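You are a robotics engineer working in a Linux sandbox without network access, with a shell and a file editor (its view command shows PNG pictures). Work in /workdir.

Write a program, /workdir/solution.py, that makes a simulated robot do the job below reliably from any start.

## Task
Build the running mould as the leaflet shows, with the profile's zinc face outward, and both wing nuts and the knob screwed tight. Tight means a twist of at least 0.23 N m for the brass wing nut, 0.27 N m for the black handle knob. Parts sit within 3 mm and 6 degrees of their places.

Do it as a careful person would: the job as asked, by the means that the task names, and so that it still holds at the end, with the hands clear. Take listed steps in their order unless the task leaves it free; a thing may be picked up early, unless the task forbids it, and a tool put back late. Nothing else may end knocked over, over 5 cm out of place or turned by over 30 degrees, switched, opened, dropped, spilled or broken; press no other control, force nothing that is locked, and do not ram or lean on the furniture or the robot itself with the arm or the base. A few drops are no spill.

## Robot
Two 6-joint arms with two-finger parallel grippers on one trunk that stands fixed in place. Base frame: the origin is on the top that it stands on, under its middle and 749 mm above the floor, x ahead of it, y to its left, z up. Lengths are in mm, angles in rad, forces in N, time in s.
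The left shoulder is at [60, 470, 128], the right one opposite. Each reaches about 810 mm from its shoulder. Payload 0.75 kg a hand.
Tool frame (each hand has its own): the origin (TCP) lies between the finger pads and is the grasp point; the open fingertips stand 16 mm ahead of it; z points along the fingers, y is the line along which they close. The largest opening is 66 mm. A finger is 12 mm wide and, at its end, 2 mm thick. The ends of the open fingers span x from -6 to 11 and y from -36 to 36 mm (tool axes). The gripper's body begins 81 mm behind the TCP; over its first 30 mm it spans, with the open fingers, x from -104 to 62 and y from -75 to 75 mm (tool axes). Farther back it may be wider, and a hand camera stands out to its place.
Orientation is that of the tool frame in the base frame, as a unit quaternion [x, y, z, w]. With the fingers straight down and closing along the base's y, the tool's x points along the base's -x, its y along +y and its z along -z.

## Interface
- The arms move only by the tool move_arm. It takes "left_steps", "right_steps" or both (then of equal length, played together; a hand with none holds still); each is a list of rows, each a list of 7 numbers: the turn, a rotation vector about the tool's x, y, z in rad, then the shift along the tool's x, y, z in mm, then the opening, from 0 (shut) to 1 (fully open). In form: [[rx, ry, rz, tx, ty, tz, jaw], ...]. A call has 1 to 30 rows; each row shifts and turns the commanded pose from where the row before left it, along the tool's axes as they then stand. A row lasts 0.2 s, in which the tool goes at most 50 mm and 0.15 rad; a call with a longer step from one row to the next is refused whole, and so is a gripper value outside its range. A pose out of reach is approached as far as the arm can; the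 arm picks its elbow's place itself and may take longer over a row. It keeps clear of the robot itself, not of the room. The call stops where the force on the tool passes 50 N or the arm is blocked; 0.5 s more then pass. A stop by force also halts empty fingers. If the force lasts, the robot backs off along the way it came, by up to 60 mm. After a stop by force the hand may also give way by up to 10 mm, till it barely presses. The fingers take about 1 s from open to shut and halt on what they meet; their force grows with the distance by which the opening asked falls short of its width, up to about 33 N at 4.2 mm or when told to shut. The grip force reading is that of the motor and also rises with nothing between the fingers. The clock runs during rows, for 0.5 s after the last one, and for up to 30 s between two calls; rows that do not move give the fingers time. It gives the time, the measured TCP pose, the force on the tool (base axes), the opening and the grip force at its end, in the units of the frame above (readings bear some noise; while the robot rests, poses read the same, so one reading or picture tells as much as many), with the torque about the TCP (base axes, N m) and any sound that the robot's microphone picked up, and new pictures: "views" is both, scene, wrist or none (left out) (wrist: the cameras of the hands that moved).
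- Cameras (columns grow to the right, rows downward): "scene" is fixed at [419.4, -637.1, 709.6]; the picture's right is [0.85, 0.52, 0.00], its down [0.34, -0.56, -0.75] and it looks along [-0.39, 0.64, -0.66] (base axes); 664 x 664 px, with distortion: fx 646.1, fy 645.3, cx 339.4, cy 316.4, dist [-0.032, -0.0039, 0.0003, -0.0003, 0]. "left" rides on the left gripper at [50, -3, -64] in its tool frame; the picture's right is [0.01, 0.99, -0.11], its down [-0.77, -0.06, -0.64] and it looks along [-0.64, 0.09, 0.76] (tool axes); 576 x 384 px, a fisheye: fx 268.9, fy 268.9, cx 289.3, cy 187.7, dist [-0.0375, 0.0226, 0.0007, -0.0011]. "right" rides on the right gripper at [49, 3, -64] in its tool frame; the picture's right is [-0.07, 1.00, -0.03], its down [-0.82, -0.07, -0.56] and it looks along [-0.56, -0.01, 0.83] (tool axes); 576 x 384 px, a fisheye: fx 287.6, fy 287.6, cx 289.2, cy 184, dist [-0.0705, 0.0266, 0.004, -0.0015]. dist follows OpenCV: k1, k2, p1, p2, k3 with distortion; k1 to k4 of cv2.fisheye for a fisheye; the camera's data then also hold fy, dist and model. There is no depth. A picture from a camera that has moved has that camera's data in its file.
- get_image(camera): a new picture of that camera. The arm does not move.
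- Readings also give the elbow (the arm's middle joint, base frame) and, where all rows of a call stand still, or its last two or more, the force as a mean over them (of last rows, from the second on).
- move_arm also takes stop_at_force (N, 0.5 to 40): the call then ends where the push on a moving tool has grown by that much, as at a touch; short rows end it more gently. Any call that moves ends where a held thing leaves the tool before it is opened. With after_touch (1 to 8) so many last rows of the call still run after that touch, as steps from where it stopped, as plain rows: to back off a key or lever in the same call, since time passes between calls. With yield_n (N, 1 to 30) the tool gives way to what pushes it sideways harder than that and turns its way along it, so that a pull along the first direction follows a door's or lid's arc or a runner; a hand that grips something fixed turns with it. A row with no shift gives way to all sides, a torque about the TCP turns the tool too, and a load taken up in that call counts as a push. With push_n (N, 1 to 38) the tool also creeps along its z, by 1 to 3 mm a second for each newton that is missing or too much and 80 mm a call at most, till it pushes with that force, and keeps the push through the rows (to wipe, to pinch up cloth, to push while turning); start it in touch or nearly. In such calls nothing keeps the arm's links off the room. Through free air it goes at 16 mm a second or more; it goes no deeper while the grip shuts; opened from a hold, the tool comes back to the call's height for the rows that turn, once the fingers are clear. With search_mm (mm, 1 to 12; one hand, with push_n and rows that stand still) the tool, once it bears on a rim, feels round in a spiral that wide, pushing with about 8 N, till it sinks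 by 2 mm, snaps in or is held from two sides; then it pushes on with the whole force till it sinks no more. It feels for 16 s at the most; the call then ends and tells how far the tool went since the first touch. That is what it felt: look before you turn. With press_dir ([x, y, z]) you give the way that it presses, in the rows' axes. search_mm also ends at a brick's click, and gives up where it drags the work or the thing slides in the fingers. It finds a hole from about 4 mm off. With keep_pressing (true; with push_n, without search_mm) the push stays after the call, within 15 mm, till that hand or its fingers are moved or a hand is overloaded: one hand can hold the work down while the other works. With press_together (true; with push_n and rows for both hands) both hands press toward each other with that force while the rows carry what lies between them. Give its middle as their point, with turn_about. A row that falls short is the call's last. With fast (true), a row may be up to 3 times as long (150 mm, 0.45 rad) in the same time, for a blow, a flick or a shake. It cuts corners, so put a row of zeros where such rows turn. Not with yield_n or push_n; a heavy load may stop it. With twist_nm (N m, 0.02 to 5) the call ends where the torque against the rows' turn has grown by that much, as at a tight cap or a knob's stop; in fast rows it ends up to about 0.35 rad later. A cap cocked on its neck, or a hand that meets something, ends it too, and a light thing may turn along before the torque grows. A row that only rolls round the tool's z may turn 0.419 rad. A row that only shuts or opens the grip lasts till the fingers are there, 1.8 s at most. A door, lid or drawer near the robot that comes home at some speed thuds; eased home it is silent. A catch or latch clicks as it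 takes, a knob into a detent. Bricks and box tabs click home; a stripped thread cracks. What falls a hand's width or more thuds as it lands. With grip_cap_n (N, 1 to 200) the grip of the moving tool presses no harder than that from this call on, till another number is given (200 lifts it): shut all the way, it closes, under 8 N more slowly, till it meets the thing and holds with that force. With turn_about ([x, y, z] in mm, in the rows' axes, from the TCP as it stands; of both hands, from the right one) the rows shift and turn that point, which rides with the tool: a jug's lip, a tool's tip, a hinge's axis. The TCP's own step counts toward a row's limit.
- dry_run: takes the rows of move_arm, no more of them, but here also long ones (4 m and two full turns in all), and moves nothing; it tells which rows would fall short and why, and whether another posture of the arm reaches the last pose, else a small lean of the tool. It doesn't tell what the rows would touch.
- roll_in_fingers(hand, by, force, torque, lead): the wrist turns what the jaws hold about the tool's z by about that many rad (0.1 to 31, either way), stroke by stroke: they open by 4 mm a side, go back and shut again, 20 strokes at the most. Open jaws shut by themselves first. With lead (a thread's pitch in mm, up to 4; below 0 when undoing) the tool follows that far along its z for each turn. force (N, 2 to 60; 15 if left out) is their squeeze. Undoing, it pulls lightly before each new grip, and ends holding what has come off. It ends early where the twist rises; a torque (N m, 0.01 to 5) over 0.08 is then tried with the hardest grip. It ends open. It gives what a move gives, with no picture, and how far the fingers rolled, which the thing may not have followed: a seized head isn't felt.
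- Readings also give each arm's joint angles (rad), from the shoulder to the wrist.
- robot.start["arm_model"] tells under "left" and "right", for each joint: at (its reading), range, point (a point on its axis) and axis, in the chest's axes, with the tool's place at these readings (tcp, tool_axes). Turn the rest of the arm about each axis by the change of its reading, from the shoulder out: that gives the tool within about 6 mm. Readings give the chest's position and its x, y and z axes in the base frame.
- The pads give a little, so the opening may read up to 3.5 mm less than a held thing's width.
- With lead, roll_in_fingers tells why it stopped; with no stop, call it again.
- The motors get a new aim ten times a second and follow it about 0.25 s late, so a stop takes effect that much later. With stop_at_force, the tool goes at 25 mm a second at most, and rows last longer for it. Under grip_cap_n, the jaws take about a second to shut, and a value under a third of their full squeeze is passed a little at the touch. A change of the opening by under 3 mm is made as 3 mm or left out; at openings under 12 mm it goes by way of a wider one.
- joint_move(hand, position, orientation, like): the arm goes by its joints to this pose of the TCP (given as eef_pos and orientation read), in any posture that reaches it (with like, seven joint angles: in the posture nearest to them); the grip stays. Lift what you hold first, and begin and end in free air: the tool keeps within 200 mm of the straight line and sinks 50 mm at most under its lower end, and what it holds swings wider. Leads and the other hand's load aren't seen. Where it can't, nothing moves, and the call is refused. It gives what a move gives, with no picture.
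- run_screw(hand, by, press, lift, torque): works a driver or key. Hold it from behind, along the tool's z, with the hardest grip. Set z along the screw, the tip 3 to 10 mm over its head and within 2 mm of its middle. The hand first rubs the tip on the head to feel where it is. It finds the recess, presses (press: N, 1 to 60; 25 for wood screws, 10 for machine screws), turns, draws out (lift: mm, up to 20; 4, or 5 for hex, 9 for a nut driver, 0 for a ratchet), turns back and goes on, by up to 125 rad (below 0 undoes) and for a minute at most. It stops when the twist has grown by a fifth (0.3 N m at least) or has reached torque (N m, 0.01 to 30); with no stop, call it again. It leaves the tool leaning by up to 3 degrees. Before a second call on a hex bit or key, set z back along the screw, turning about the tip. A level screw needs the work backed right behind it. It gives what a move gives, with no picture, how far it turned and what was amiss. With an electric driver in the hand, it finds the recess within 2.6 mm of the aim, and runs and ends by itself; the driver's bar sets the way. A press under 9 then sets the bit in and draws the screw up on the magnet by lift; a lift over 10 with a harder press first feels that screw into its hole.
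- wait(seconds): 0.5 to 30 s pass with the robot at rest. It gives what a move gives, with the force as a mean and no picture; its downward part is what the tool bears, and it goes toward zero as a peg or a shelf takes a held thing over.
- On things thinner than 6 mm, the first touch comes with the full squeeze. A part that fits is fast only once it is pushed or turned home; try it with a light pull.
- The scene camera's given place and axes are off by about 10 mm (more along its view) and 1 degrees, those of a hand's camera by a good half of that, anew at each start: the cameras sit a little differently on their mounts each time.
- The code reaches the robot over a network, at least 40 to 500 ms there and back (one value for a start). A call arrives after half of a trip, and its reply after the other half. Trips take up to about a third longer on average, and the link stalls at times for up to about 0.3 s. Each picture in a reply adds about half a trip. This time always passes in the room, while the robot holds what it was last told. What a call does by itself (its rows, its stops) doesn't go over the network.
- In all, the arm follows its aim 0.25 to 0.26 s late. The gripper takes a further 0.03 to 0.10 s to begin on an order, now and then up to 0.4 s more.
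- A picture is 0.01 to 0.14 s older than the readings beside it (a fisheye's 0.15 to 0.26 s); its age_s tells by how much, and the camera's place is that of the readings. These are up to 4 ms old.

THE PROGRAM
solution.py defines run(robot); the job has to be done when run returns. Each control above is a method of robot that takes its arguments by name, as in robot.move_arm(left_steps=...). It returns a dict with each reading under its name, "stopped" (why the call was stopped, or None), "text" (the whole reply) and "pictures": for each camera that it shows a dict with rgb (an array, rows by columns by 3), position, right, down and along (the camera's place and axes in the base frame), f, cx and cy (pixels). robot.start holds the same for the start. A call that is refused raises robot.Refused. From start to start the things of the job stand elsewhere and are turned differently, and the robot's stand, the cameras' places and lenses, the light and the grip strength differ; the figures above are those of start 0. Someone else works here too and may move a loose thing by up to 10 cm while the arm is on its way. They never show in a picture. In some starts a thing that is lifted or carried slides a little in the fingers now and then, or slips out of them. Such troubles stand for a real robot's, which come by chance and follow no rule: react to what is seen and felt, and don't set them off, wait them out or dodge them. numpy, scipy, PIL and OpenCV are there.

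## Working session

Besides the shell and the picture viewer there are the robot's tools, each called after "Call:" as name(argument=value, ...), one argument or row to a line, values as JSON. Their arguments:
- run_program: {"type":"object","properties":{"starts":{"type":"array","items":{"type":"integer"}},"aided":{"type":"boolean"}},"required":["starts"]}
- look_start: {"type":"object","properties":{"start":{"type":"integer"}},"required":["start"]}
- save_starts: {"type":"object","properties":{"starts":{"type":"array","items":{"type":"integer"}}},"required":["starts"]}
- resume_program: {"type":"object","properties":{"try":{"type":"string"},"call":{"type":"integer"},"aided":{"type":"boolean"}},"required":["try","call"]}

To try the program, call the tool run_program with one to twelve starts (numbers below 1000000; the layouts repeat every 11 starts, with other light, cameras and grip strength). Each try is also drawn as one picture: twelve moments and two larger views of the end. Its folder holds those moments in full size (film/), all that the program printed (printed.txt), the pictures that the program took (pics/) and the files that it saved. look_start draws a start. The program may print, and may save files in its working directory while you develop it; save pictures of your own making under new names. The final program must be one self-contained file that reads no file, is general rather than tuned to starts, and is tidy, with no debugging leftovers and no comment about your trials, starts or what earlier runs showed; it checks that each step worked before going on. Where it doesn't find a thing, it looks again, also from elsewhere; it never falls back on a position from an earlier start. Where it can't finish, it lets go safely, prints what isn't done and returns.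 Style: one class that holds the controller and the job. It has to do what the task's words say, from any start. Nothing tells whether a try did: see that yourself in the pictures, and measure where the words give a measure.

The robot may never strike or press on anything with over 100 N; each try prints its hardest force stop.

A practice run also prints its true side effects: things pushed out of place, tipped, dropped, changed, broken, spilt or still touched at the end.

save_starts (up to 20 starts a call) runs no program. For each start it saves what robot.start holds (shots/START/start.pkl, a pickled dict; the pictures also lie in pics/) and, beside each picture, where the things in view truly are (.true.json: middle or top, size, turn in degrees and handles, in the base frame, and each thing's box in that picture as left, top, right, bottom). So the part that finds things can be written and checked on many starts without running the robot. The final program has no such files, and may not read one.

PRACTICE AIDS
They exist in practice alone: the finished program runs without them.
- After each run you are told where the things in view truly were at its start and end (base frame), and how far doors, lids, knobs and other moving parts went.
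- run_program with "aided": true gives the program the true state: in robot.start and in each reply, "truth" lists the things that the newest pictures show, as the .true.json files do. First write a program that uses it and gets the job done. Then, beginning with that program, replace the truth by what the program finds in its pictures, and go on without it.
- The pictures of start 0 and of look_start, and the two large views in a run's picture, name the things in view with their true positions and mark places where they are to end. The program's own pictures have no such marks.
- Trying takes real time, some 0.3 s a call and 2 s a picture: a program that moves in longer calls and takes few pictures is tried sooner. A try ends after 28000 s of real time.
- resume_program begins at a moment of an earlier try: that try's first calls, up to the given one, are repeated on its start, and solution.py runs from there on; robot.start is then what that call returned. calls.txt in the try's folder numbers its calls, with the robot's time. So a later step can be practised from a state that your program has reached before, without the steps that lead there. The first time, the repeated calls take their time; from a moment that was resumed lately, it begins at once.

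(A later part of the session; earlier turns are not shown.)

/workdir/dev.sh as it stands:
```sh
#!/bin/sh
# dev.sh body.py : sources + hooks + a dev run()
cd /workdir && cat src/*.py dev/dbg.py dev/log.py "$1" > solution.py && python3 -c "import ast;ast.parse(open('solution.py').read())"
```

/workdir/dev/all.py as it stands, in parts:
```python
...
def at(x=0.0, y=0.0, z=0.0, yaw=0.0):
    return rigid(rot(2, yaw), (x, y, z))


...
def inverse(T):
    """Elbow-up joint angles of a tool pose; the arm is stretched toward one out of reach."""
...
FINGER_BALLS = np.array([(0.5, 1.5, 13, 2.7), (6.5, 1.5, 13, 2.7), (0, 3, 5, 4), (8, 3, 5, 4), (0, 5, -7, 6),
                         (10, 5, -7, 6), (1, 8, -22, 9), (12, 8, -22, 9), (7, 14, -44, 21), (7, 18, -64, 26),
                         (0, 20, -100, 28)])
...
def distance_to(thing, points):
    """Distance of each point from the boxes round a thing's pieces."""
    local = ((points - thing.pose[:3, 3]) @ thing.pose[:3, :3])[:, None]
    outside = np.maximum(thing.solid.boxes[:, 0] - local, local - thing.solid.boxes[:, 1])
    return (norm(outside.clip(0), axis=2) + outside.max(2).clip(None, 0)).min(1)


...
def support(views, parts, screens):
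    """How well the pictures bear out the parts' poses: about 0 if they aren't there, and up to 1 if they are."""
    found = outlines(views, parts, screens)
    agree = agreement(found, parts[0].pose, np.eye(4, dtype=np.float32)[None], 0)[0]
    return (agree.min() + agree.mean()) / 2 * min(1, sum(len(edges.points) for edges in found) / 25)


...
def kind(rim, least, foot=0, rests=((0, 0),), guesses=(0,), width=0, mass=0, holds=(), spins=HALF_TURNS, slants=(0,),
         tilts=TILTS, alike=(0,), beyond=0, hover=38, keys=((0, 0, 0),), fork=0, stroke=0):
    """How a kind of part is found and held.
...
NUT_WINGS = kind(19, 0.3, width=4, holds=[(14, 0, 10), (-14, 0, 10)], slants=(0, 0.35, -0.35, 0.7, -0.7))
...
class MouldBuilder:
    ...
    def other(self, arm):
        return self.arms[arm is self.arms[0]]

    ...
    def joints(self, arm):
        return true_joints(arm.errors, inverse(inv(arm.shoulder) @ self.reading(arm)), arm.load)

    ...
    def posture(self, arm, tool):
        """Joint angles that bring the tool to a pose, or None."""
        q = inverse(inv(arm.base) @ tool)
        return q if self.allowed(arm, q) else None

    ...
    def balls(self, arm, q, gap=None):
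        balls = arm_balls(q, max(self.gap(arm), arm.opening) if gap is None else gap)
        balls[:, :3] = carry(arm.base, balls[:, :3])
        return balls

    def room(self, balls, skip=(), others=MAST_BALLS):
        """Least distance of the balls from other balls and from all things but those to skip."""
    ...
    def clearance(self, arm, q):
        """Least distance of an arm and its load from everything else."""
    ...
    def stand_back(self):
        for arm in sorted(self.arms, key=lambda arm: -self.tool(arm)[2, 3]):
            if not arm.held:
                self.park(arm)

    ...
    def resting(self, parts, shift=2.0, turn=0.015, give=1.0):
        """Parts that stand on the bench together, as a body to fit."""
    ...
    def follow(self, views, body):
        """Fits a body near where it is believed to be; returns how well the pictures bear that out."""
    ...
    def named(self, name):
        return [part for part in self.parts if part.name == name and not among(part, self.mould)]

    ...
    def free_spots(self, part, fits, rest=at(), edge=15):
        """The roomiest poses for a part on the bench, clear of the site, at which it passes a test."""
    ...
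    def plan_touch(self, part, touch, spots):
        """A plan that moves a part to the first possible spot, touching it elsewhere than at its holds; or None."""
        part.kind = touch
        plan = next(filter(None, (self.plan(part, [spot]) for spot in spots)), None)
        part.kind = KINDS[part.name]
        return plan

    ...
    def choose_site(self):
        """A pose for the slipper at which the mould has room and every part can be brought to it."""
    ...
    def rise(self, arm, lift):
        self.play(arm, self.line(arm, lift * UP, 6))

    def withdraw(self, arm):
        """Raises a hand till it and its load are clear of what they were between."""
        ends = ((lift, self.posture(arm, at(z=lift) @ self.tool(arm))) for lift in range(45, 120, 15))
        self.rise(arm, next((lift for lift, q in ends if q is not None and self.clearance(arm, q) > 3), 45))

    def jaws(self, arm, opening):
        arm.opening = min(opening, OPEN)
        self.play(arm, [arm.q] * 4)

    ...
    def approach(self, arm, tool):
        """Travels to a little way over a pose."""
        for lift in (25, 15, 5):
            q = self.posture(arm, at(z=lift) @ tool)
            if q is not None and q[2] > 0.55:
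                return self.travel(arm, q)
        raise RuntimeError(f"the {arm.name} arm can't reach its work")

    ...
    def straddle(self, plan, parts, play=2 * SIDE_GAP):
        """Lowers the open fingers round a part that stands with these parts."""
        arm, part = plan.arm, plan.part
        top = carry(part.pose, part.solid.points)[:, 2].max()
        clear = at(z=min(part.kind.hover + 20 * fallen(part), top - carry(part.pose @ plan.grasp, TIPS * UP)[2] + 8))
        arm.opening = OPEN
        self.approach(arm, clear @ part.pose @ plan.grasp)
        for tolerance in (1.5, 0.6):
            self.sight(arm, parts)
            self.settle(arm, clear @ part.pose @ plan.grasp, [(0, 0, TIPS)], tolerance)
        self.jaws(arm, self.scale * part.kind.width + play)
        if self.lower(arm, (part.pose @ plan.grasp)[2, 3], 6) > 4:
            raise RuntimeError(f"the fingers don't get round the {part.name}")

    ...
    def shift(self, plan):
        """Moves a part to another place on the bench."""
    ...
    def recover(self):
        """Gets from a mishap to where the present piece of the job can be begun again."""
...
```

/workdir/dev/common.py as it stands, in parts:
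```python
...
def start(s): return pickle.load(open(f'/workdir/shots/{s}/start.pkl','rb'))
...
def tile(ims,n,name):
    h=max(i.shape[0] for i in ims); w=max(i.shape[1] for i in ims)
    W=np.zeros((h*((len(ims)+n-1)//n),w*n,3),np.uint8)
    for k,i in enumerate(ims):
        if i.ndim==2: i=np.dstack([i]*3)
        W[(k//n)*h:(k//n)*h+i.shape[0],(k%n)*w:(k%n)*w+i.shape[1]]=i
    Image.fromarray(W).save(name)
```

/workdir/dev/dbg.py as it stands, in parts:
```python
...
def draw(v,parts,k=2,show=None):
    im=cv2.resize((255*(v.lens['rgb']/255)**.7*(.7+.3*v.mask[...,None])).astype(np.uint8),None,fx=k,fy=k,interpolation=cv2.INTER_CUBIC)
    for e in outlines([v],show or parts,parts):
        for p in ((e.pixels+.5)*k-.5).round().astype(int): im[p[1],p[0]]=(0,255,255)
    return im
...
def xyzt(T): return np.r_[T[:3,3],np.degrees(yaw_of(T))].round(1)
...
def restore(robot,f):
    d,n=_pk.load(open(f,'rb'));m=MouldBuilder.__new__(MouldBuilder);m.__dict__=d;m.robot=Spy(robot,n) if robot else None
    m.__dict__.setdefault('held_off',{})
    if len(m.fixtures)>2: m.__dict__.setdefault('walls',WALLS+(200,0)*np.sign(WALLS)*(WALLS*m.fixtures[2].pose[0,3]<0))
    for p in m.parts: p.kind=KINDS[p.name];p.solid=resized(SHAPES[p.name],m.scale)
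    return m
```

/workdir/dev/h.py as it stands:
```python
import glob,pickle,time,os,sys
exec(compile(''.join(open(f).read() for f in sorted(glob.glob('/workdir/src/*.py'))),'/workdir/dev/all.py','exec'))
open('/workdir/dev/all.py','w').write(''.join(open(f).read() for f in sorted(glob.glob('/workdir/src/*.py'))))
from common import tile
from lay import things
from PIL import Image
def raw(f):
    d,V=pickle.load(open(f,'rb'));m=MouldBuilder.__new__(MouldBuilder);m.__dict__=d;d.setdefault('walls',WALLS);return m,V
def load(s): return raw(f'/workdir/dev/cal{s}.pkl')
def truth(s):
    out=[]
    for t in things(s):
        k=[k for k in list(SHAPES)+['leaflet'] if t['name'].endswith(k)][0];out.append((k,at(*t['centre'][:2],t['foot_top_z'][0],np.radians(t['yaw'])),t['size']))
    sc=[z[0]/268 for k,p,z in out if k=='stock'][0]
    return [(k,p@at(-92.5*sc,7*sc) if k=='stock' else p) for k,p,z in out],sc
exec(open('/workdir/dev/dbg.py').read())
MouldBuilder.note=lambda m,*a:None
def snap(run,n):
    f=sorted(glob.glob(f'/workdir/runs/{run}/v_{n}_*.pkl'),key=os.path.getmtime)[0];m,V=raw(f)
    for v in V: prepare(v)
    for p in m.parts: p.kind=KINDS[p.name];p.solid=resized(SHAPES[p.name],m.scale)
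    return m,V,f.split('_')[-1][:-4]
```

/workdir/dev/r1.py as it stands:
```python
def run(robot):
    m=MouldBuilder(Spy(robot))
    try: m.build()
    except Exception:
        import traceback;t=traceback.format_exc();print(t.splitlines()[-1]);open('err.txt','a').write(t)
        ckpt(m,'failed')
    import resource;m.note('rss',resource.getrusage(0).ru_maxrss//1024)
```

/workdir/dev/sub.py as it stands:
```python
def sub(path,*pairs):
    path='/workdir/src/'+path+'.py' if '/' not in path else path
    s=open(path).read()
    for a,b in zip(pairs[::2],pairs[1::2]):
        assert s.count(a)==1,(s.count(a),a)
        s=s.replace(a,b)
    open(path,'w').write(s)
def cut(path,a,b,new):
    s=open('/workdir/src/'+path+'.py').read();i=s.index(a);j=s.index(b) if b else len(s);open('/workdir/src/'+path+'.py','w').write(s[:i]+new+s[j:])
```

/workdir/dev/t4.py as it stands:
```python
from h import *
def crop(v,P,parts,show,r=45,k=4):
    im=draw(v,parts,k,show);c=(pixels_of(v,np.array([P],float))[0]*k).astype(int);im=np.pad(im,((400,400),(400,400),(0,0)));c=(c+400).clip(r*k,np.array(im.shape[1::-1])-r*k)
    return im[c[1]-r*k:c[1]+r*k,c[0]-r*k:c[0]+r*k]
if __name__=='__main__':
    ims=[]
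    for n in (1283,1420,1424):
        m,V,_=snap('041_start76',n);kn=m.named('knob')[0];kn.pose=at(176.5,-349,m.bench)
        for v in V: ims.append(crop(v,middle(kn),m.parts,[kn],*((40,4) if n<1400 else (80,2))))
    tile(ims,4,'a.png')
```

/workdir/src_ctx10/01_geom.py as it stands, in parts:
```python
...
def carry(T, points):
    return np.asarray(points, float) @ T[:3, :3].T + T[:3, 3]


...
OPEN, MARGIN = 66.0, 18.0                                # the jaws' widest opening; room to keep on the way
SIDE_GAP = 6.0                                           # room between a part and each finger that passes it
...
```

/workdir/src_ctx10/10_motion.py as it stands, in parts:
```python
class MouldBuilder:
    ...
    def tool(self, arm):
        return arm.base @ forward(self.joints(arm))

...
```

```bash
cd /workdir/dev && cat dbg.py log.py && cat > t5.py <<'E'
from t4 import *
m,V,_=snap('044_start68',1043)
print([p.name for p in m.mould])
print(m.follow(V,m.resting(m.mould)))
for p in m.mould: print(p.name,round(support(V,[p],m.parts),2))
ims=[draw(v,m.parts,2,m.mould) for v in V]
tile(ims,2,'a.png')
E
python3 t5.py
```

```text
"""development hooks: logging, overlays, checkpoints.  exec'd after the sources."""
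import pickle as _pk, time as _time, os as _os
from PIL import Image as _Image
np.set_printoptions(precision=2, suppress=True, linewidth=200)
DEG=np.array([1,1,1,57.3,57.3,57.3])
def draw(v,parts,k=2,show=None):
    im=cv2.resize((255*(v.lens['rgb']/255)**.7*(.7+.3*v.mask[...,None])).astype(np.uint8),None,fx=k,fy=k,interpolation=cv2.INTER_CUBIC)
    for e in outlines([v],show or parts,parts):
        for p in ((e.pixels+.5)*k-.5).round().astype(int): im[p[1],p[0]]=(0,255,255)
    return im
def slim(v): return Record(**{k:x for k,x in vars(v).items() if k not in('tone','slope','edges','mask')})
class Spy:
    def __init__(s,r,n=0): s.r=r;s.n=n;s.Refused=r.Refused;s.start=r.start;s.truth=None
    def __getattr__(s,k):
        def f(**a):
            s.n+=1
            try: r=getattr(s.r,k)(**a)
            except s.Refused as e: print('   refused',s.n,k,str(e)[:200],file=open('log.txt','a'));raise
            s.truth=r.get('truth',s.truth)
            if r.get('stopped') and 'as much as was asked' not in r['stopped']: print('   !',s.n,k,r['stopped'][:200],file=open('log.txt','a'))
            extra=[l for l in r['text'].split('\n') if not l.startswith(('t:','left','right','chest','stopped','truth','stops so far'))]
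            if extra and k not in('get_image','dry_run'): print('   ?',s.n,k,' | '.join(extra)[:300],file=open('log.txt','a'))
            return r
        return f
def hook(name,after):
    f=getattr(MouldBuilder,name)
    def g(self,*a,**k):
        r=f(self,*a,**k);after(self,r,*a,**k);return r
    setattr(MouldBuilder,name,g)
def xyzt(T): return np.r_[T[:3,3],np.degrees(yaw_of(T))].round(1)
def ckpt(m,tag):
    d=dict(m.__dict__,robot=None,views=None);_pk.dump((d,m.robot.n),open(f'ck_{m.robot.n}.pkl','wb'));m.note('== checkpoint',tag,'t',m.reply['t'],'cpu %.0f'%_time.process_time())
def restore(robot,f):
    d,n=_pk.load(open(f,'rb'));m=MouldBuilder.__new__(MouldBuilder);m.__dict__=d;m.robot=Spy(robot,n) if robot else None
    m.__dict__.setdefault('held_off',{})
    if len(m.fixtures)>2: m.__dict__.setdefault('walls',WALLS+(200,0)*np.sign(WALLS)*(WALLS*m.fixtures[2].pose[0,3]<0))
    for p in m.parts: p.kind=KINDS[p.name];p.solid=resized(SHAPES[p.name],m.scale)
    return m
"""logging hooks for dev runs"""
def _fmt(x):
    if isinstance(x,np.ndarray): return '['+' '.join('%.1f'%v for v in x.ravel())+']'
    return '%.2f'%x if isinstance(x,float) else str(x)
def _note(m,*a):
    print(' ',getattr(m.robot,'n',0),*map(_fmt,a),file=open('log.txt','a'))
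    if a[0]=='MISHAP':
        import traceback;print(m.robot.n,traceback.format_exc(),file=open('err.txt','a'));ckpt(m,'mishap')
MouldBuilder.note=_note
_snapped=set()
def _snap(m,views,tag,show=None):
    n=getattr(m.robot,'n',0)
    if n in _snapped: return
    _snapped.add(n)
    _pk.dump((dict(m.__dict__,robot=None,views=None,reply={k:x for k,x in m.reply.items() if k!='pictures'}),[slim(v) for v in views]),open(f'v_{n}_{tag}.pkl','wb'))
_follow=MouldBuilder.follow
def _f(m,views,body,*a,**k):
    p=body.parts[0].pose
    if len(views)<5: _snap(m,views,body.parts[0].name)
    r=_follow(m,views,body,*a,**k)
    if len(views)<5: m.note('follow',body.parts[0].name,len(views),float(r),body.step*DEG)
    return r
MouldBuilder.follow=_f
hook('find',lambda m,r,p,*a:m.note('find',p[0].name,r,xyzt(p[0].pose)))
hook('drop_to_rest',lambda m,r,st,p,V:m.note('rest',r,len(V),m.offsets(st,p)))
hook('relocate',lambda m,r,p:m.note('relocated',p[0].name,xyzt(p[0].pose)))
hook('calibrate',lambda m,r,V:m.note('bench',m.bench))
hook('take_stock',lambda m,r,V:m.note('scale',float(m.scale)))
hook('choose_site',lambda m,r:m.note('site',xyzt(r)))
hook('take',lambda m,r,pl:m.note('take',pl.part.name,r,pl.arm.name,'tilt',np.degrees(np.arccos(-pl.grasp[2,2])),pl.cost))
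hook('post_watcher',lambda m,r,arm:m.note('watcher',r,(inv(m.tool(arm))@m.tool(m.other(arm))@m.other(arm).mount)[:3,3]))
hook('set_up',lambda m,r:ckpt(m,'set_up'))
hook('lay_slipper',lambda m,r:ckpt(m,'slipper'))
hook('insert',lambda m,r,st,pl:ckpt(m,'inserted '+st.name))
hook('mount',lambda m,r,st:ckpt(m,st.name))
hook('drag',lambda m,r,pl:m.note('drag',r,xyzt(pl.seat),xyzt(pl.part.pose),pl.grasp[:3,3]))
_screw=MouldBuilder.screw
def _s(m,*a): ckpt(m,'before screw');return _screw(m,*a)
MouldBuilder.screw=_s
_seen={}
def _truth(m,r,arm):
    for t in getattr(m.robot,'truth',None) or []:
        v=np.array(t['centre']+[t['tilt']]);L=_seen.setdefault(t['name'].split()[-1],[])
        if not any(abs(v-w).max()<4 for w in L[-(2 if t['name'][-3:] in('nut','ace') else 1)*2:]):
            L.append(v);m.note('TRUE',t['name'].split()[-1],t['centre'],'yaw',t['yaw'],'tilt',t['tilt'])
hook('look',_truth)
['slipper', 'stock', 'pin', 'plate', 'brace', 'brace', 'nut']
0.3763286891976929
slipper 0.81
stock 0.24
pin 0.81
plate -0.14
brace 0.21
brace 0.14
nut -0.02
```

View /workdir/dev/a.png

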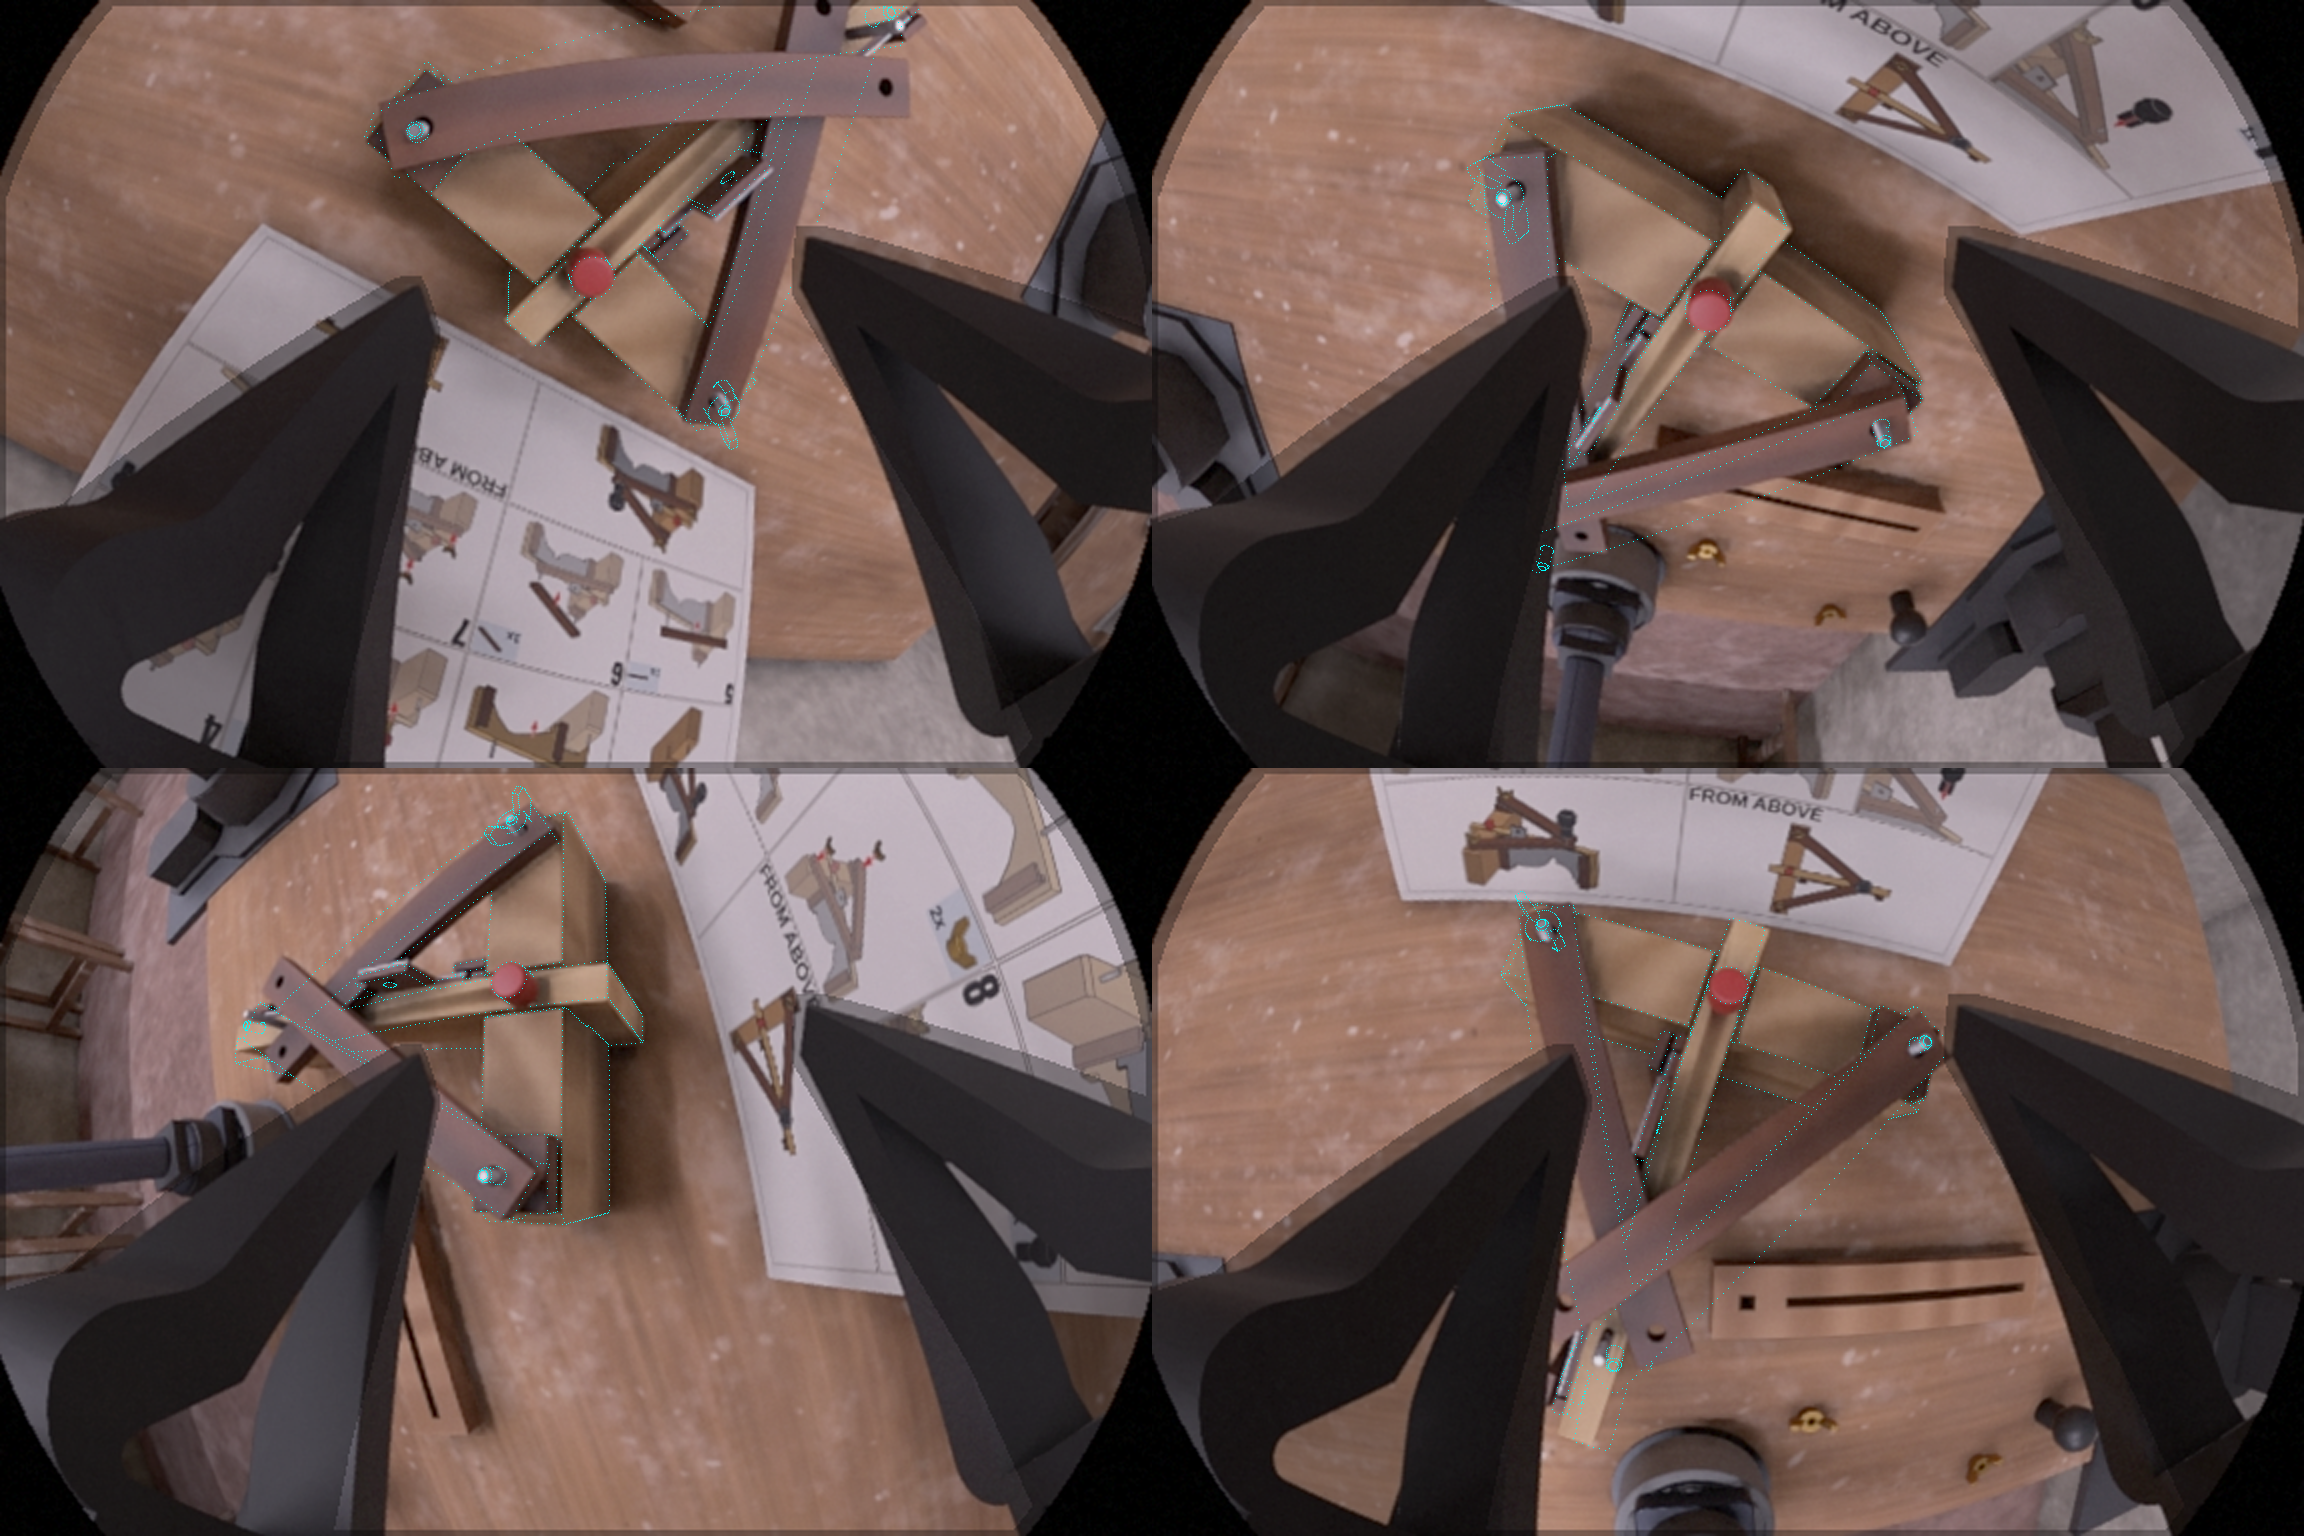

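```bash
cd /workdir; for s in 72 68 70; do grep "checkpoint set_up" runs/041_start$s/log.txt; done; cat > dev/r7.py <<'E'
def run(robot):
    import glob
    m=None
    for f in ('041_start72/ck_92','041_start70/ck_92'):
        x=restore(robot,'/workdir/runs/%s.pkl'%f)
        d=abs(np.array(x.reply['left_eef_pos'])-robot.start['left_eef_pos']).sum()+abs(x.reply['t']-robot.start['t'])
        if m is None or d<best: m,best=x,d
    m.errand=None
    try:
        m.choose_site()
        for rep in range(2):
          for nut in m.named('nut'):
            plan=m.plan_touch(nut,NUT_WINGS,m.free_spots(nut,lambda:True))
            if not plan: print('no plan');continue
            try:
                m.shift(plan);print('shifted',xyzt(plan.seat),xyzt(nut.pose))
            except RuntimeError as e:
                print('mishap',e);m.recover()
            m.errand=None
        m.stand_back()
    except Exception:
        import traceback;t=traceback.format_exc();print(t.splitlines()[-1]);open('err.txt','a').write(t)
E
./dev.sh dev/r7.py
```

```text
  92 == checkpoint set_up t 172.70 cpu 44
  93 == checkpoint set_up t 146.60 cpu 41
  92 == checkpoint set_up t 138.40 cpu 42
```

Call:
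resume_program(
  try="041_start72",
  call=92,
  aided=true,
)

```text
start 72: the program ran to its end; ended at 497 s after 201 calls; force stops 0; side effects: none; picture: runs/046_start72/film.png
truly, at the start (base frame, mm): slotted beech slipper middle [53.0, -131.0, 57.0], turned 110.0 degrees; notched pine stock middle [-66.0, 218.0, 57.0], turned 115.0 degrees; zinc profile plate middle [81.0, 233.0, 54.0], turned -98.0 degrees; red-headed locking pin middle [66.0, 120.0, 37.0], turned 62.0 degrees; dark wooden brace middle [51.0, -254.0, 1.0], turned -179.0 degrees; dark wooden brace middle [-3.0, -334.0, 1.0], turned -179.0 degrees; brass wing nut middle [214.0, 46.0, 5.0], turned 91.0 degrees; brass wing nut middle [192.0, 183.0, 5.0], turned 71.0 degrees; black handle knob middle [239.0, 321.0, 23.0], turned 120.0 degrees; slotted wooden block middle [79.0, 218.0, 7.0], turned 82.0 degrees
truly, at the end (base frame, mm): slotted beech slipper middle [53.0, -131.0, 57.0], turned 110.0 degrees; notched pine stock middle [-63.0, 219.0, 57.0], turned 117.0 degrees; zinc profile plate middle [81.0, 233.0, 54.0], turned -98.0 degrees; red-headed locking pin middle [66.0, 120.0, 37.0], turned 62.0 degrees; dark wooden brace middle [51.0, -254.0, 1.0], turned -179.0 degrees; dark wooden brace middle [-3.0, -334.0, 1.0], turned -179.0 degrees; brass wing nut middle [-11.0, 270.0, 5.0], turned 123.0 degrees; brass wing nut middle [-120.0, 70.0, 5.0], turned -95.0 degrees; black handle knob middle [239.0, 321.0, 23.0], turned 120.0 degrees
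shifted [-91.  102.5  -5.5 -55. ] [-90.4 102.3  -5.1 -55.7]
shifted [246.4 166.1  -5.5 -34.8] [246.1 165.1  -5.3 -36.1]
shifted [-13.6 268.8  -5.5 123.5] [-12.9 271.6  -4.8 122.7]
shifted [-119.7   72.3   -5.5  -93.9] [-120.8   70.7   -5.1  -95.2]
```

```bash
cd /workdir/dev && cat > t5.py <<'E'
from h import *
import re
fs=sorted(glob.glob('/workdir/runs/046_start72/v_*.pkl'),key=lambda f:int(f.split('_')[-2]))
for f in fs:
    m,V=raw(f);T=m.reply.get('truth') or []
    print(f.split('/')[-1],[(t['centre'],t['yaw']) for t in T if t['name'].endswith('stock')],V[0].arm.name,xyzt(m.tool(V[0].arm)))
E
python3 t5.py; cd ..; ./lg.sh 046_start72 'settle|lower|follow' | head -40; cat src/10_motion.py
```

```text
v_142_nut.pkl [([-66.0, 218.0, 57.0], 115.0)] left [214.7  32.3  65.4  91.4]
v_148_nut.pkl [([-66.0, 218.0, 57.0], 115.0)] left [213.7  30.   37.9  90.5]
v_159_nut.pkl [([-66.0, 218.0, 57.0], 115.0)] left [212.9  30.7  62.1  90.1]
v_164_nut.pkl [([-66.0, 218.0, 57.0], 115.0)] left [-101.5  119.8   57.5  -55.9]
v_175_nut.pkl [([-66.0, 218.0, 57.0], 115.0)] left [-99.3 118.2  65.  -57.6]
v_180_nut.pkl [([-66.0, 218.0, 57.0], 115.0)] left [ 199.2  200.9   65.8 -109.9]
v_184_nut.pkl [([-66.0, 218.0, 57.0], 115.0)] left [ 196.9  204.2   36.5 -109.6]
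v_197_nut.pkl [([-66.0, 218.0, 57.0], 115.0)] left [ 197.4  202.4   65.  -110.5]
v_201_nut.pkl [([-66.0, 218.0, 57.0], 115.0)] left [259.3 154.8  57.7 145.8]
v_214_nut.pkl [([-66.0, 218.0, 57.0], 115.0)] left [260.3 155.   65.7 145.1]
v_219_nut.pkl [([-66.0, 218.0, 57.0], 115.0)] left [-102.8  114.6   67.8  -55.7]
v_225_nut.pkl [([-63.0, 219.0, 57.0], 117.0)] left [-99.5 117.2  37.3 -56. ]
v_237_nut.pkl [([-63.0, 219.0, 57.0], 117.0)] left [-99.5 119.3  62.9 -56. ]
v_242_nut.pkl [([-63.0, 219.0, 57.0], 117.0)] left [ -4.8 250.9  58.5 121.4]
v_253_nut.pkl [([-63.0, 219.0, 57.0], 117.0)] left [ -2.5 254.3  66.9 122.3]
v_257_nut.pkl [([-63.0, 219.0, 57.0], 117.0)] left [238.  168.4  67.1 143.8]
v_261_nut.pkl [([-63.0, 219.0, 57.0], 117.0)] left [237.3 171.6  37.  144.4]
v_272_nut.pkl [([-63.0, 219.0, 57.0], 117.0)] left [237.4 172.8  64.2 143.9]
v_277_nut.pkl [([-63.0, 219.0, 57.0], 117.0)] left [-119.7   86.9   56.6   82.8]
v_290_nut.pkl [([-63.0, 219.0, 57.0], 117.0)] left [-118.8   84.8   61.3   83.9]
  136 site [170.0 -60.0 -5.5 -150.0]
  142 TRUE slipper [53.0, -131.0, 57.0] yaw 110.00 tilt 0
  142 TRUE stock [-66.0, 218.0, 57.0] yaw 115.00 tilt 0
  142 TRUE plate [81.0, 233.0, 54.0] yaw -98.00 tilt 0
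  142 TRUE pin [66.0, 120.0, 37.0] yaw 62.00 tilt 0
  142 TRUE brace [51.0, -254.0, 1.0] yaw -179.00 tilt 0
  142 TRUE brace [-3.0, -334.0, 1.0] yaw -179.00 tilt 0
  142 TRUE nut [214.0, 46.0, 5.0] yaw 91.00 tilt 0
  142 TRUE nut [192.0, 183.0, 5.0] yaw 71.00 tilt 0
  142 TRUE knob [239.0, 321.0, 23.0] yaw 120.00 tilt 0
  142 TRUE block [79.0, 218.0, 7.0] yaw 82.00 tilt 0
  156 grip 3.00 4.14 33.30
  159 TRUE nut [214.0, 47.0, 47.0] yaw 90.00 tilt 0
  159 sunk -0.47
  159 take nut None left tilt 0.00 0.21
  164 TRUE nut [-89.0, 103.0, 42.0] yaw -55.00 tilt 1
  164 TRUE leaflet [-283.0, 20.0, 122.0] yaw 86.00 tilt 0
  175 TRUE nut [-88.0, 101.0, 5.0] yaw -57.00 tilt 0
  194 grip 3.00 4.14 33.20
  197 TRUE nut [193.0, 183.0, 49.0] yaw 69.00 tilt 0
  197 sunk -0.96
  197 take nut None left tilt 0.00 0.00
  201 TRUE nut [246.0, 162.0, 41.0] yaw -34.00 tilt 1
  214 TRUE nut [247.0, 162.0, 5.0] yaw -36.00 tilt 0
  234 grip 3.00 4.14 32.80
  237 TRUE nut [-87.0, 102.0, 48.0] yaw -55.00 tilt 1
  237 sunk -1.86
  237 take nut None left tilt 0.00 0.23
  242 TRUE nut [-13.0, 265.0, 42.0] yaw 123.00 tilt 3
  253 TRUE nut [-11.0, 270.0, 5.0] yaw 123.00 tilt 0
  269 grip 3.00 4.14 32.30
  272 TRUE nut [248.0, 163.0, 50.0] yaw -35.00 tilt 0
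  272 sunk -1.17
  272 take nut None left tilt 0.00 0.15
  277 TRUE nut [-119.0, 74.0, 42.0] yaw -96.00 tilt 0
  290 TRUE nut [-120.0, 70.0, 5.0] yaw -95.00 tilt 0
class MouldBuilder:
    """The controller of both arms, and the job."""

    def __init__(self, robot):
        self.robot, self.reply = robot, robot.start
        self.arms = [self.new_arm("left", 1), self.new_arm("right", -1)]
        self.fixtures = [Record(solid=ARM_BASE, pose=arm.shoulder) for arm in self.arms]
        self.parts, self.mould, self.site, self.held_off, self.errand = [], [], [], {}, None
        self.bench, self.bench_edges, self.walls, self.scale = 0.0, None, WALLS, 1.0

    def new_arm(self, name, side):
        shoulder = at(60, 470 * side, 128)
        arm = Record(name=name, shoulder=shoulder, base=shoulder, mirror=np.array([-side, 1, 1, -side, 1, -side]),
                     errors=np.zeros((4, 6)), lead=SLACK / 4, opening=OPEN, held=None, grip=None, load=0.0, mishaps=[])
        arm.aim = self.reading(arm)
        arm.q = self.joints(arm)
        arm.lens, arm.field = self.reply["pictures"][name], None
        arm.bracket = arm.mount = inv(arm.aim) @ camera_pose(arm.lens)
        return arm

    # ------------------------------------------------------------ readings

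    def other(self, arm):
        return self.arms[arm is self.arms[0]]

    def nearest(self, point):
        return min(self.arms, key=lambda arm: norm(arm.base[:3, 3] - point))

    def reading(self, arm):
        turn = Rotation.from_quat(self.reply[arm.name + "_orientation"]).as_matrix()
        return rigid(turn, self.reply[arm.name + "_eef_pos"])

    def joints(self, arm):
        return true_joints(arm.errors, inverse(inv(arm.shoulder) @ self.reading(arm)), arm.load)

    def tool(self, arm):
        return arm.base @ forward(self.joints(arm))

    def gap(self, arm):
        return self.reply[arm.name + "_finger_gap"]

    def push(self, arm):
        return self.reply[arm.name + "_ft_force"][2]

    def twist(self, arm):
        return -self.reading(arm)[:3, 2] @ self.reply[arm.name + "_ft_torque"]

    # ------------------------------------------------------------ planning

    def posture(self, arm, tool):
        """Joint angles that bring the tool to a pose, or None."""
        q = inverse(inv(arm.base) @ tool)
        return q if self.allowed(arm, q) else None

    def allowed(self, arm, q):
        within = all(np.all((LOW < angles) & (angles < HIGH)) for angles in (q, q - arm.errors[0]))
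        return within and (rot(1, q[1]) @ UPPER_ARM)[0] + FOREARM * np.sin(q[1] + q[2]) > 95

    def balls(self, arm, q, gap=None):
        balls = arm_balls(q, max(self.gap(arm), arm.opening) if gap is None else gap)
        balls[:, :3] = carry(arm.base, balls[:, :3])
        return balls

    def room(self, balls, skip=(), others=MAST_BALLS):
        """Least distance of the balls from other balls and from all things but those to skip."""
        room = min(60, apart(balls, others))
        for thing in self.fixtures + self.parts:
            local = (balls[:, :3] - thing.pose[:3, 3]) @ thing.pose[:3, :3]
            near = balls[np.maximum(thing.solid.low - local, local - thing.solid.high).max(1) - balls[:, 3] < room]
            if len(near) and not among(thing, skip):
                room = min(room, (distance_to(thing, near[:, :3]) - near[:, 3]).min())
        return room

    def clearance(self, arm, q):
        """Least distance of an arm and its load from everything else."""
        balls, other = self.balls(arm, q), self.other(arm)
        balls, upper_arm = balls[:-4], balls[-4:]
        if arm.held:
            balls = np.vstack([cloud(arm.held.solid, arm.base @ forward(q) @ arm.grip), balls])
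        others = np.vstack([MAST_BALLS, self.balls(other, other.q) + (0, 0, 0, 15)])
        within = np.hstack([balls[:, :3] - (*self.walls[0], self.bench), self.walls[1] - balls[:, :2]]) - balls[:, 3:]
        return min(apart(balls[:-6], upper_arm), within.min(), self.room(balls, [arm.held], others))

    def route(self, arm, goal):
        """Postures that lead to the goal with room to spare, or None."""
        ends = [(q, self.clearance(arm, q) - 1) for q in (arm.q, goal)]

        def free(a, b):
            shares = np.linspace(0, 1, 3 + int(stride(b - a) / 15))
            for q in a + (b - a) * RANDOM.permutation(shares)[:, None]:
                if self.clearance(arm, q) < min(MARGIN, *(room + 0.08 * stride(q - end) for end, room in ends)):
                    return False
            return True

        if free(arm.q, goal):
            return [goal]
        trees = [[[arm.q]], [[goal]]]
        for attempt in range(900):
            own, others = trees[attempt % 2], trees[1 - attempt % 2]
            way = own[RANDOM.integers(len(own)) * (attempt > 160)]
            raised = inverse(at(z=RANDOM.uniform(20, min(60 + 2 * attempt, 300)) / len(way)**2) @ forward(way[-1]))
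            way = way + [raised + RANDOM.normal(size=6) * min(0.004 * attempt, 0.4) * (1, 1, 1, 1, 1, 2)]
            if self.allowed(arm, way[-1]) and free(*way[-2:]):
                for partner in others[:1] + sorted(others[1:], key=lambda other: stride(other[-1] - way[-1]))[:5]:
                    if free(way[-1], partner[-1]):
                        return (partner + way[::-1] if attempt % 2 else way + partner[::-1])[1:]
                own.append(way)
        return None

    # ------------------------------------------------------------ motion

    def command(self, arm, q):
        """The pose to ask for, so that the joints come to rest at q."""
        return arm.shoulder @ forward(q - arm.errors[0] - (arm.errors[1] + SAG) * weight_torque(q, arm.load))

    def rows(self, arm, aims):
        steps = [differ(inv(a) @ b, np.eye(4)) for a, b in zip([arm.aim] + aims, aims)]
        return [[*step[3:].tolist(), *step[:3].tolist(), arm.opening / OPEN] for step in steps]

    def send(self, arm, rows, **options):
        self.reply = self.robot.move_arm(**{arm.name + "_steps": rows}, **options)
        return self.reply["stopped"]

    def hindered(self, arm):
        """Whether the last call was stopped, other than by the empty fingers coming free of a part."""
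        stopped = self.reply["stopped"]
        return bool(stopped and (arm.held or "left the tool" not in stopped))

    def play(self, arm, postures, **options):
        """Runs one row for each posture; returns whether the arm got through."""
        while postures:
            aims = [self.command(arm, q) for q in postures[:30]]
            last = len(aims) - 1
            if self.send(arm, self.rows(arm, aims), **options):
                last = np.argmin([stride(q - arm.lead - self.joints(arm)) for q in postures[:30]])
            arm.q, arm.aim, postures = postures[last], aims[last], postures[last + 1:]
            if self.hindered(arm):
                return False
        return True

    def roll(self, arm, goal, pace, **options):
        """Turns the last joint to an angle; returns whether it got there."""
        for attempt in range(3):
            angle = float(goal - arm.q[5])
            count = min(30, int(abs(angle) / pace) + 1)
            stopped = self.send(arm, [[0, 0, angle / count, 0, 0, 0, arm.opening / OPEN]] * count, **options)
            if stopped:
                angle = self.joints(arm)[5] - arm.q[5]
            arm.q, arm.aim = arm.q + angle * ROLL, arm.aim @ at(yaw=angle)
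            if not stopped or self.hindered(arm):
                break
        return not stopped

    def sweep(self, arm, a, b):
        """Rows from one posture to another that begin and end gently."""
        tools = [forward(q) for q in np.linspace(a, b, 9)]
        steps = np.array([differ(one, two) for one, two in zip(tools, tools[1:])])
        shift, turn = norm(steps[:, :3], axis=1).max(), norm(steps[:, 3:], axis=1).max()
        count = 8 * max(shift / (22 if arm.held else 34), turn / 0.135)
        pace = np.r_[0.3, 0.7, np.ones(max(0, int(count) - 1)), 0.7, 0.3]
        return list(a + (b - a) * (pace.cumsum() / pace.sum())[:, None])

    def glide(self, arm, postures):
        rows = []
        for a, b in zip([arm.q] + postures, postures):
            rows += self.sweep(arm, a, b) + [b] if stride(b - a) > 0 else [b]
        if not self.play(arm, rows):
            raise RuntimeError(f"the {arm.name} arm was stopped on its way")
        self.hop(arm, arm.q)

    def travel(self, arm, goal):
        route = self.route(arm, goal)
        if route is None:
            raise RuntimeError(f"the {arm.name} arm finds no free way")
        self.glide(arm, route)

    def hop(self, arm, q):
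        """A short move by the joints, which also rids the commanded pose of the errors that rows have added up."""
        aim = self.command(arm, q)
        try:
            self.reply = self.robot.joint_move(hand=arm.name, position=aim[:3, 3].tolist(),
                                               orientation=Rotation.from_matrix(aim[:3, :3]).as_quat().tolist(),
                                               like=self.reply[arm.name + "_joint angles"])
            arm.q, arm.aim = q, aim
        except self.robot.Refused:
            self.play(arm, self.sweep(arm, arm.q, q))
        if self.hindered(arm):
            raise RuntimeError(f"the {arm.name} arm was stopped")

    def park(self, arm):
        if stride(arm.q - PARKED * arm.mirror) > 0:
            self.travel(arm, PARKED * arm.mirror)

    def stand_back(self):
        for arm in sorted(self.arms, key=lambda arm: -self.tool(arm)[2, 3]):
            if not arm.held:
                self.park(arm)
```

```bash
cd /workdir/dev && cat > t5.py <<'E'
from h import *
for n in (219,225,175,253):
    m,V,_=snap('046_start72',n);arm=m.arms[0];q=m.joints(arm)
    for gap in (OPEN,40,4+2*SIDE_GAP):
        b=m.balls(arm,q,gap)[:-4];d=distance_to(m.named('stock')[0],b[:,:3])-b[:,3]
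        print(n,gap,d.min().round(1),carry(inv(m.tool(arm)),b[d.argmin(),:3]),b[d.argmin(),3])
E
python3 t5.py; sed -n '/^OPEN/,$p' ../src/01_geom.py | head -120; grep -n "SIDE_GAP\|^MARGIN" ../src/01_geom.py
```

```text
219 66.0 10.2 [ 12. -41. -22.] 9.0
219 40 17.5 [  7. -34. -44.] 21.0
219 16.0 26.2 [  7. -22. -44.] 21.0
225 66.0 -11.9 [  7. -47. -44.] 21.0
225 40 0.3 [  7. -38. -64.] 26.0
225 16.0 9.5 [  7. -26. -64.] 26.0
175 66.0 5.2 [ 12. -41. -22.] 9.0
175 40 12.8 [  7. -34. -44.] 21.0
175 16.0 21.2 [  7. -22. -44.] 21.0
253 66.0 15.0 [  7. -47. -44.] 21.0
253 40 24.6 [  7. -34. -44.] 21.0
253 16.0 34.7 [  7. -22. -44.] 21.0
OPEN, MARGIN = 66.0, 18.0                                # the jaws' widest opening; room to keep on the way
SIDE_GAP = 6.0                                           # room between a part and each finger that passes it
DOWN = rot(1, np.pi)
TIPS, PADS = 15.5, at(3.5, 0, 8)                         # the fingertips and the pads' middle, in the tool's frame


def skeleton(q):
    """Tool pose, a point on each joint's axis, and the axes, at the joint angles q."""
    waist = rot(2, q[0])
    elbow = waist @ rot(1, q[1]) @ UPPER_ARM
    fore = waist @ rot(1, q[1] + q[2]) @ rot(2, q[3])
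    wrist = elbow + FOREARM * fore[:, 2]
    tool = fore @ rot(1, q[4]) @ rot(2, q[5])
    points = np.array([0 * elbow, 0 * elbow, elbow, wrist, wrist, wrist])
    axes = np.array([waist[:, 2], waist[:, 1], waist[:, 1], fore[:, 2], fore[:, 1], tool[:, 2]])
    return rigid(tool, wrist + HAND * tool[:, 2]), points, axes


def forward(q):
    return skeleton(q)[0]


def inverse(T):
    """Elbow-up joint angles of a tool pose; the arm is stretched toward one out of reach."""
    wrist = T[:3, 3] - HAND * T[:3, 2]
    upper, crook = norm(UPPER_ARM), np.arctan2(UPPER_ARM[0], UPPER_ARM[2])
    bend = np.arccos(np.clip((wrist @ wrist - upper**2 - FOREARM**2) / (2 * upper * FOREARM), -1, 1))
    waist = np.arctan2(wrist[1], wrist[0])
    lean = np.arctan2(norm(wrist[:2]), wrist[2])
    lean -= np.arctan2(FOREARM * np.sin(bend), upper + FOREARM * np.cos(bend))
    M = (rot(2, waist) @ rot(1, lean + bend)).T @ T[:3, :3]
    return np.array([waist, lean - crook, bend + crook, np.arctan2(M[1, 2], M[0, 2]),
                     np.arccos(np.clip(M[2, 2], -1, 1)), np.arctan2(M[2, 1], -M[2, 0])])


def stride(turns):
    """About how far the hand goes for these turns of the joints."""
    return norm(turns * (450, 450, 350, 200, 200, 130))


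def weight_torque(q, load=0.0):
    """Torque (N m) on each joint from the arm's weight and a load (kg) in the fingers."""
    T, points, axes = skeleton(q)
    masses = ((2, 0.8, 0.6 * points[2]), (3, 0.75, 0.45 * points[2] + 0.55 * points[3]),
              (6, 0.9, carry(T, (-10, 0, -120))), (6, load, T[:3, 3]))
    torque = np.zeros(6)
    for n, mass, centre in masses:
        lever = centre - points[:n]
        torque[:n] += 9.81e-3 * mass * (lever[:, 0] * axes[:n, 1] - lever[:, 1] * axes[:n, 0])
    return torque


# Balls (x, y, z, radius) that cover a shut finger and the rest of the hand, in the tool's frame, and the mast.
FINGER_BALLS = np.array([(0.5, 1.5, 13, 2.7), (6.5, 1.5, 13, 2.7), (0, 3, 5, 4), (8, 3, 5, 4), (0, 5, -7, 6),
                         (10, 5, -7, 6), (1, 8, -22, 9), (12, 8, -22, 9), (7, 14, -44, 21), (7, 18, -64, 26),
                         (0, 20, -100, 28)])
PALM_BALLS = np.array([(0, 65, -87, 19), (0, -65, -87, 19), (0, 42, -99, 28), (0, -42, -99, 28), (54, 0, -70, 20),
                       (42, 0, -98, 22), (0, 0, -115, 38), (-55, 0, -125, 25), (-88, 0, -112, 35), (0, 0, -160, 40),
                       (0, 0, -200, 48)], float)
MAST_BALLS = np.array([(0, 0, 0, 54), (0, 0, 30, 54), (0, 0, 60, 39)]
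                      + [(-0.28 * (z - 60), 0, z, 32) for z in range(90, 700, 30)])


def arm_balls(q, gap):
    """Balls that cover the hand and, as the last ten, the forearm and the upper arm."""
    T, (_, _, elbow, wrist, _, _), _ = skeleton(q)
    finger = FINGER_BALLS + (0, gap / 2, 0, 0)
    hand = np.vstack([finger, finger * (1, -1, 1, 1), PALM_BALLS])
    hand[:, :3] = carry(T, hand[:, :3])
    share = np.arange(6)[:, None] / 6
    links = np.vstack([elbow + share * (wrist - elbow), (1 - share[1:5]) * elbow])
    return np.vstack([hand, np.hstack([links, np.full((10, 1), 44)])])


103:SIDE_GAP = 6.0                                           # room between a part and each finger that passes it
```

```bash
cd /workdir/dev && python3 - <<'E'
from sub import *
sub('13_hand','''        arm.opening = OPEN
        self.approach(arm, clear @ part.pose @ plan.grasp)
''','''        q, opening = inverse(inv(arm.base) @ clear @ part.pose @ plan.grasp), self.scale * part.kind.width + play
        arm.opening = max(np.linspace(OPEN, min(opening, OPEN), 6).tolist(),
                          key=lambda gap: min(0, self.room(self.balls(arm, q, gap)[:2 * len(FINGER_BALLS)], [part])))
        self.approach(arm, clear @ part.pose @ plan.grasp)
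''','''        self.jaws(arm, self.scale * part.kind.width + play)
''','''        self.jaws(arm, opening)
''','''        """Raises a hand till it and its load are clear of what they were between."""
        ends = ((lift, self.posture(arm, at(z=lift) @ self.tool(arm))) for lift in range(45, 120, 15))
        self.rise(arm, next((lift for lift, q in ends if q is not None and self.clearance(arm, q) > 3), 45))
''','''        """Raises a hand till it is clear of what it was between, with its load or with room to open."""
        ends = ((lift, self.posture(arm, at(z=lift) @ self.tool(arm))) for lift in range(45, 120, 15))
        gap = self.gap(arm) if arm.held else OPEN
        self.rise(arm, next((lift for lift, q in ends if q is not None and self.clearance(arm, q, gap) > 3), 45))
''')
sub('10_motion','def clearance(self, arm, q):','def clearance(self, arm, q, gap=None):','balls, other = self.balls(arm, q), self.other(arm)','balls, other = self.balls(arm, q, gap), self.other(arm)')
E
cd .. && ./dev.sh dev/r1.py && awk 'length>120 && !/self.note/{print FILENAME": "FNR}' src/*.py; df -h /workdir | tail -1
```

```text
/dev/vda        252G   29G   53G  35% /
```

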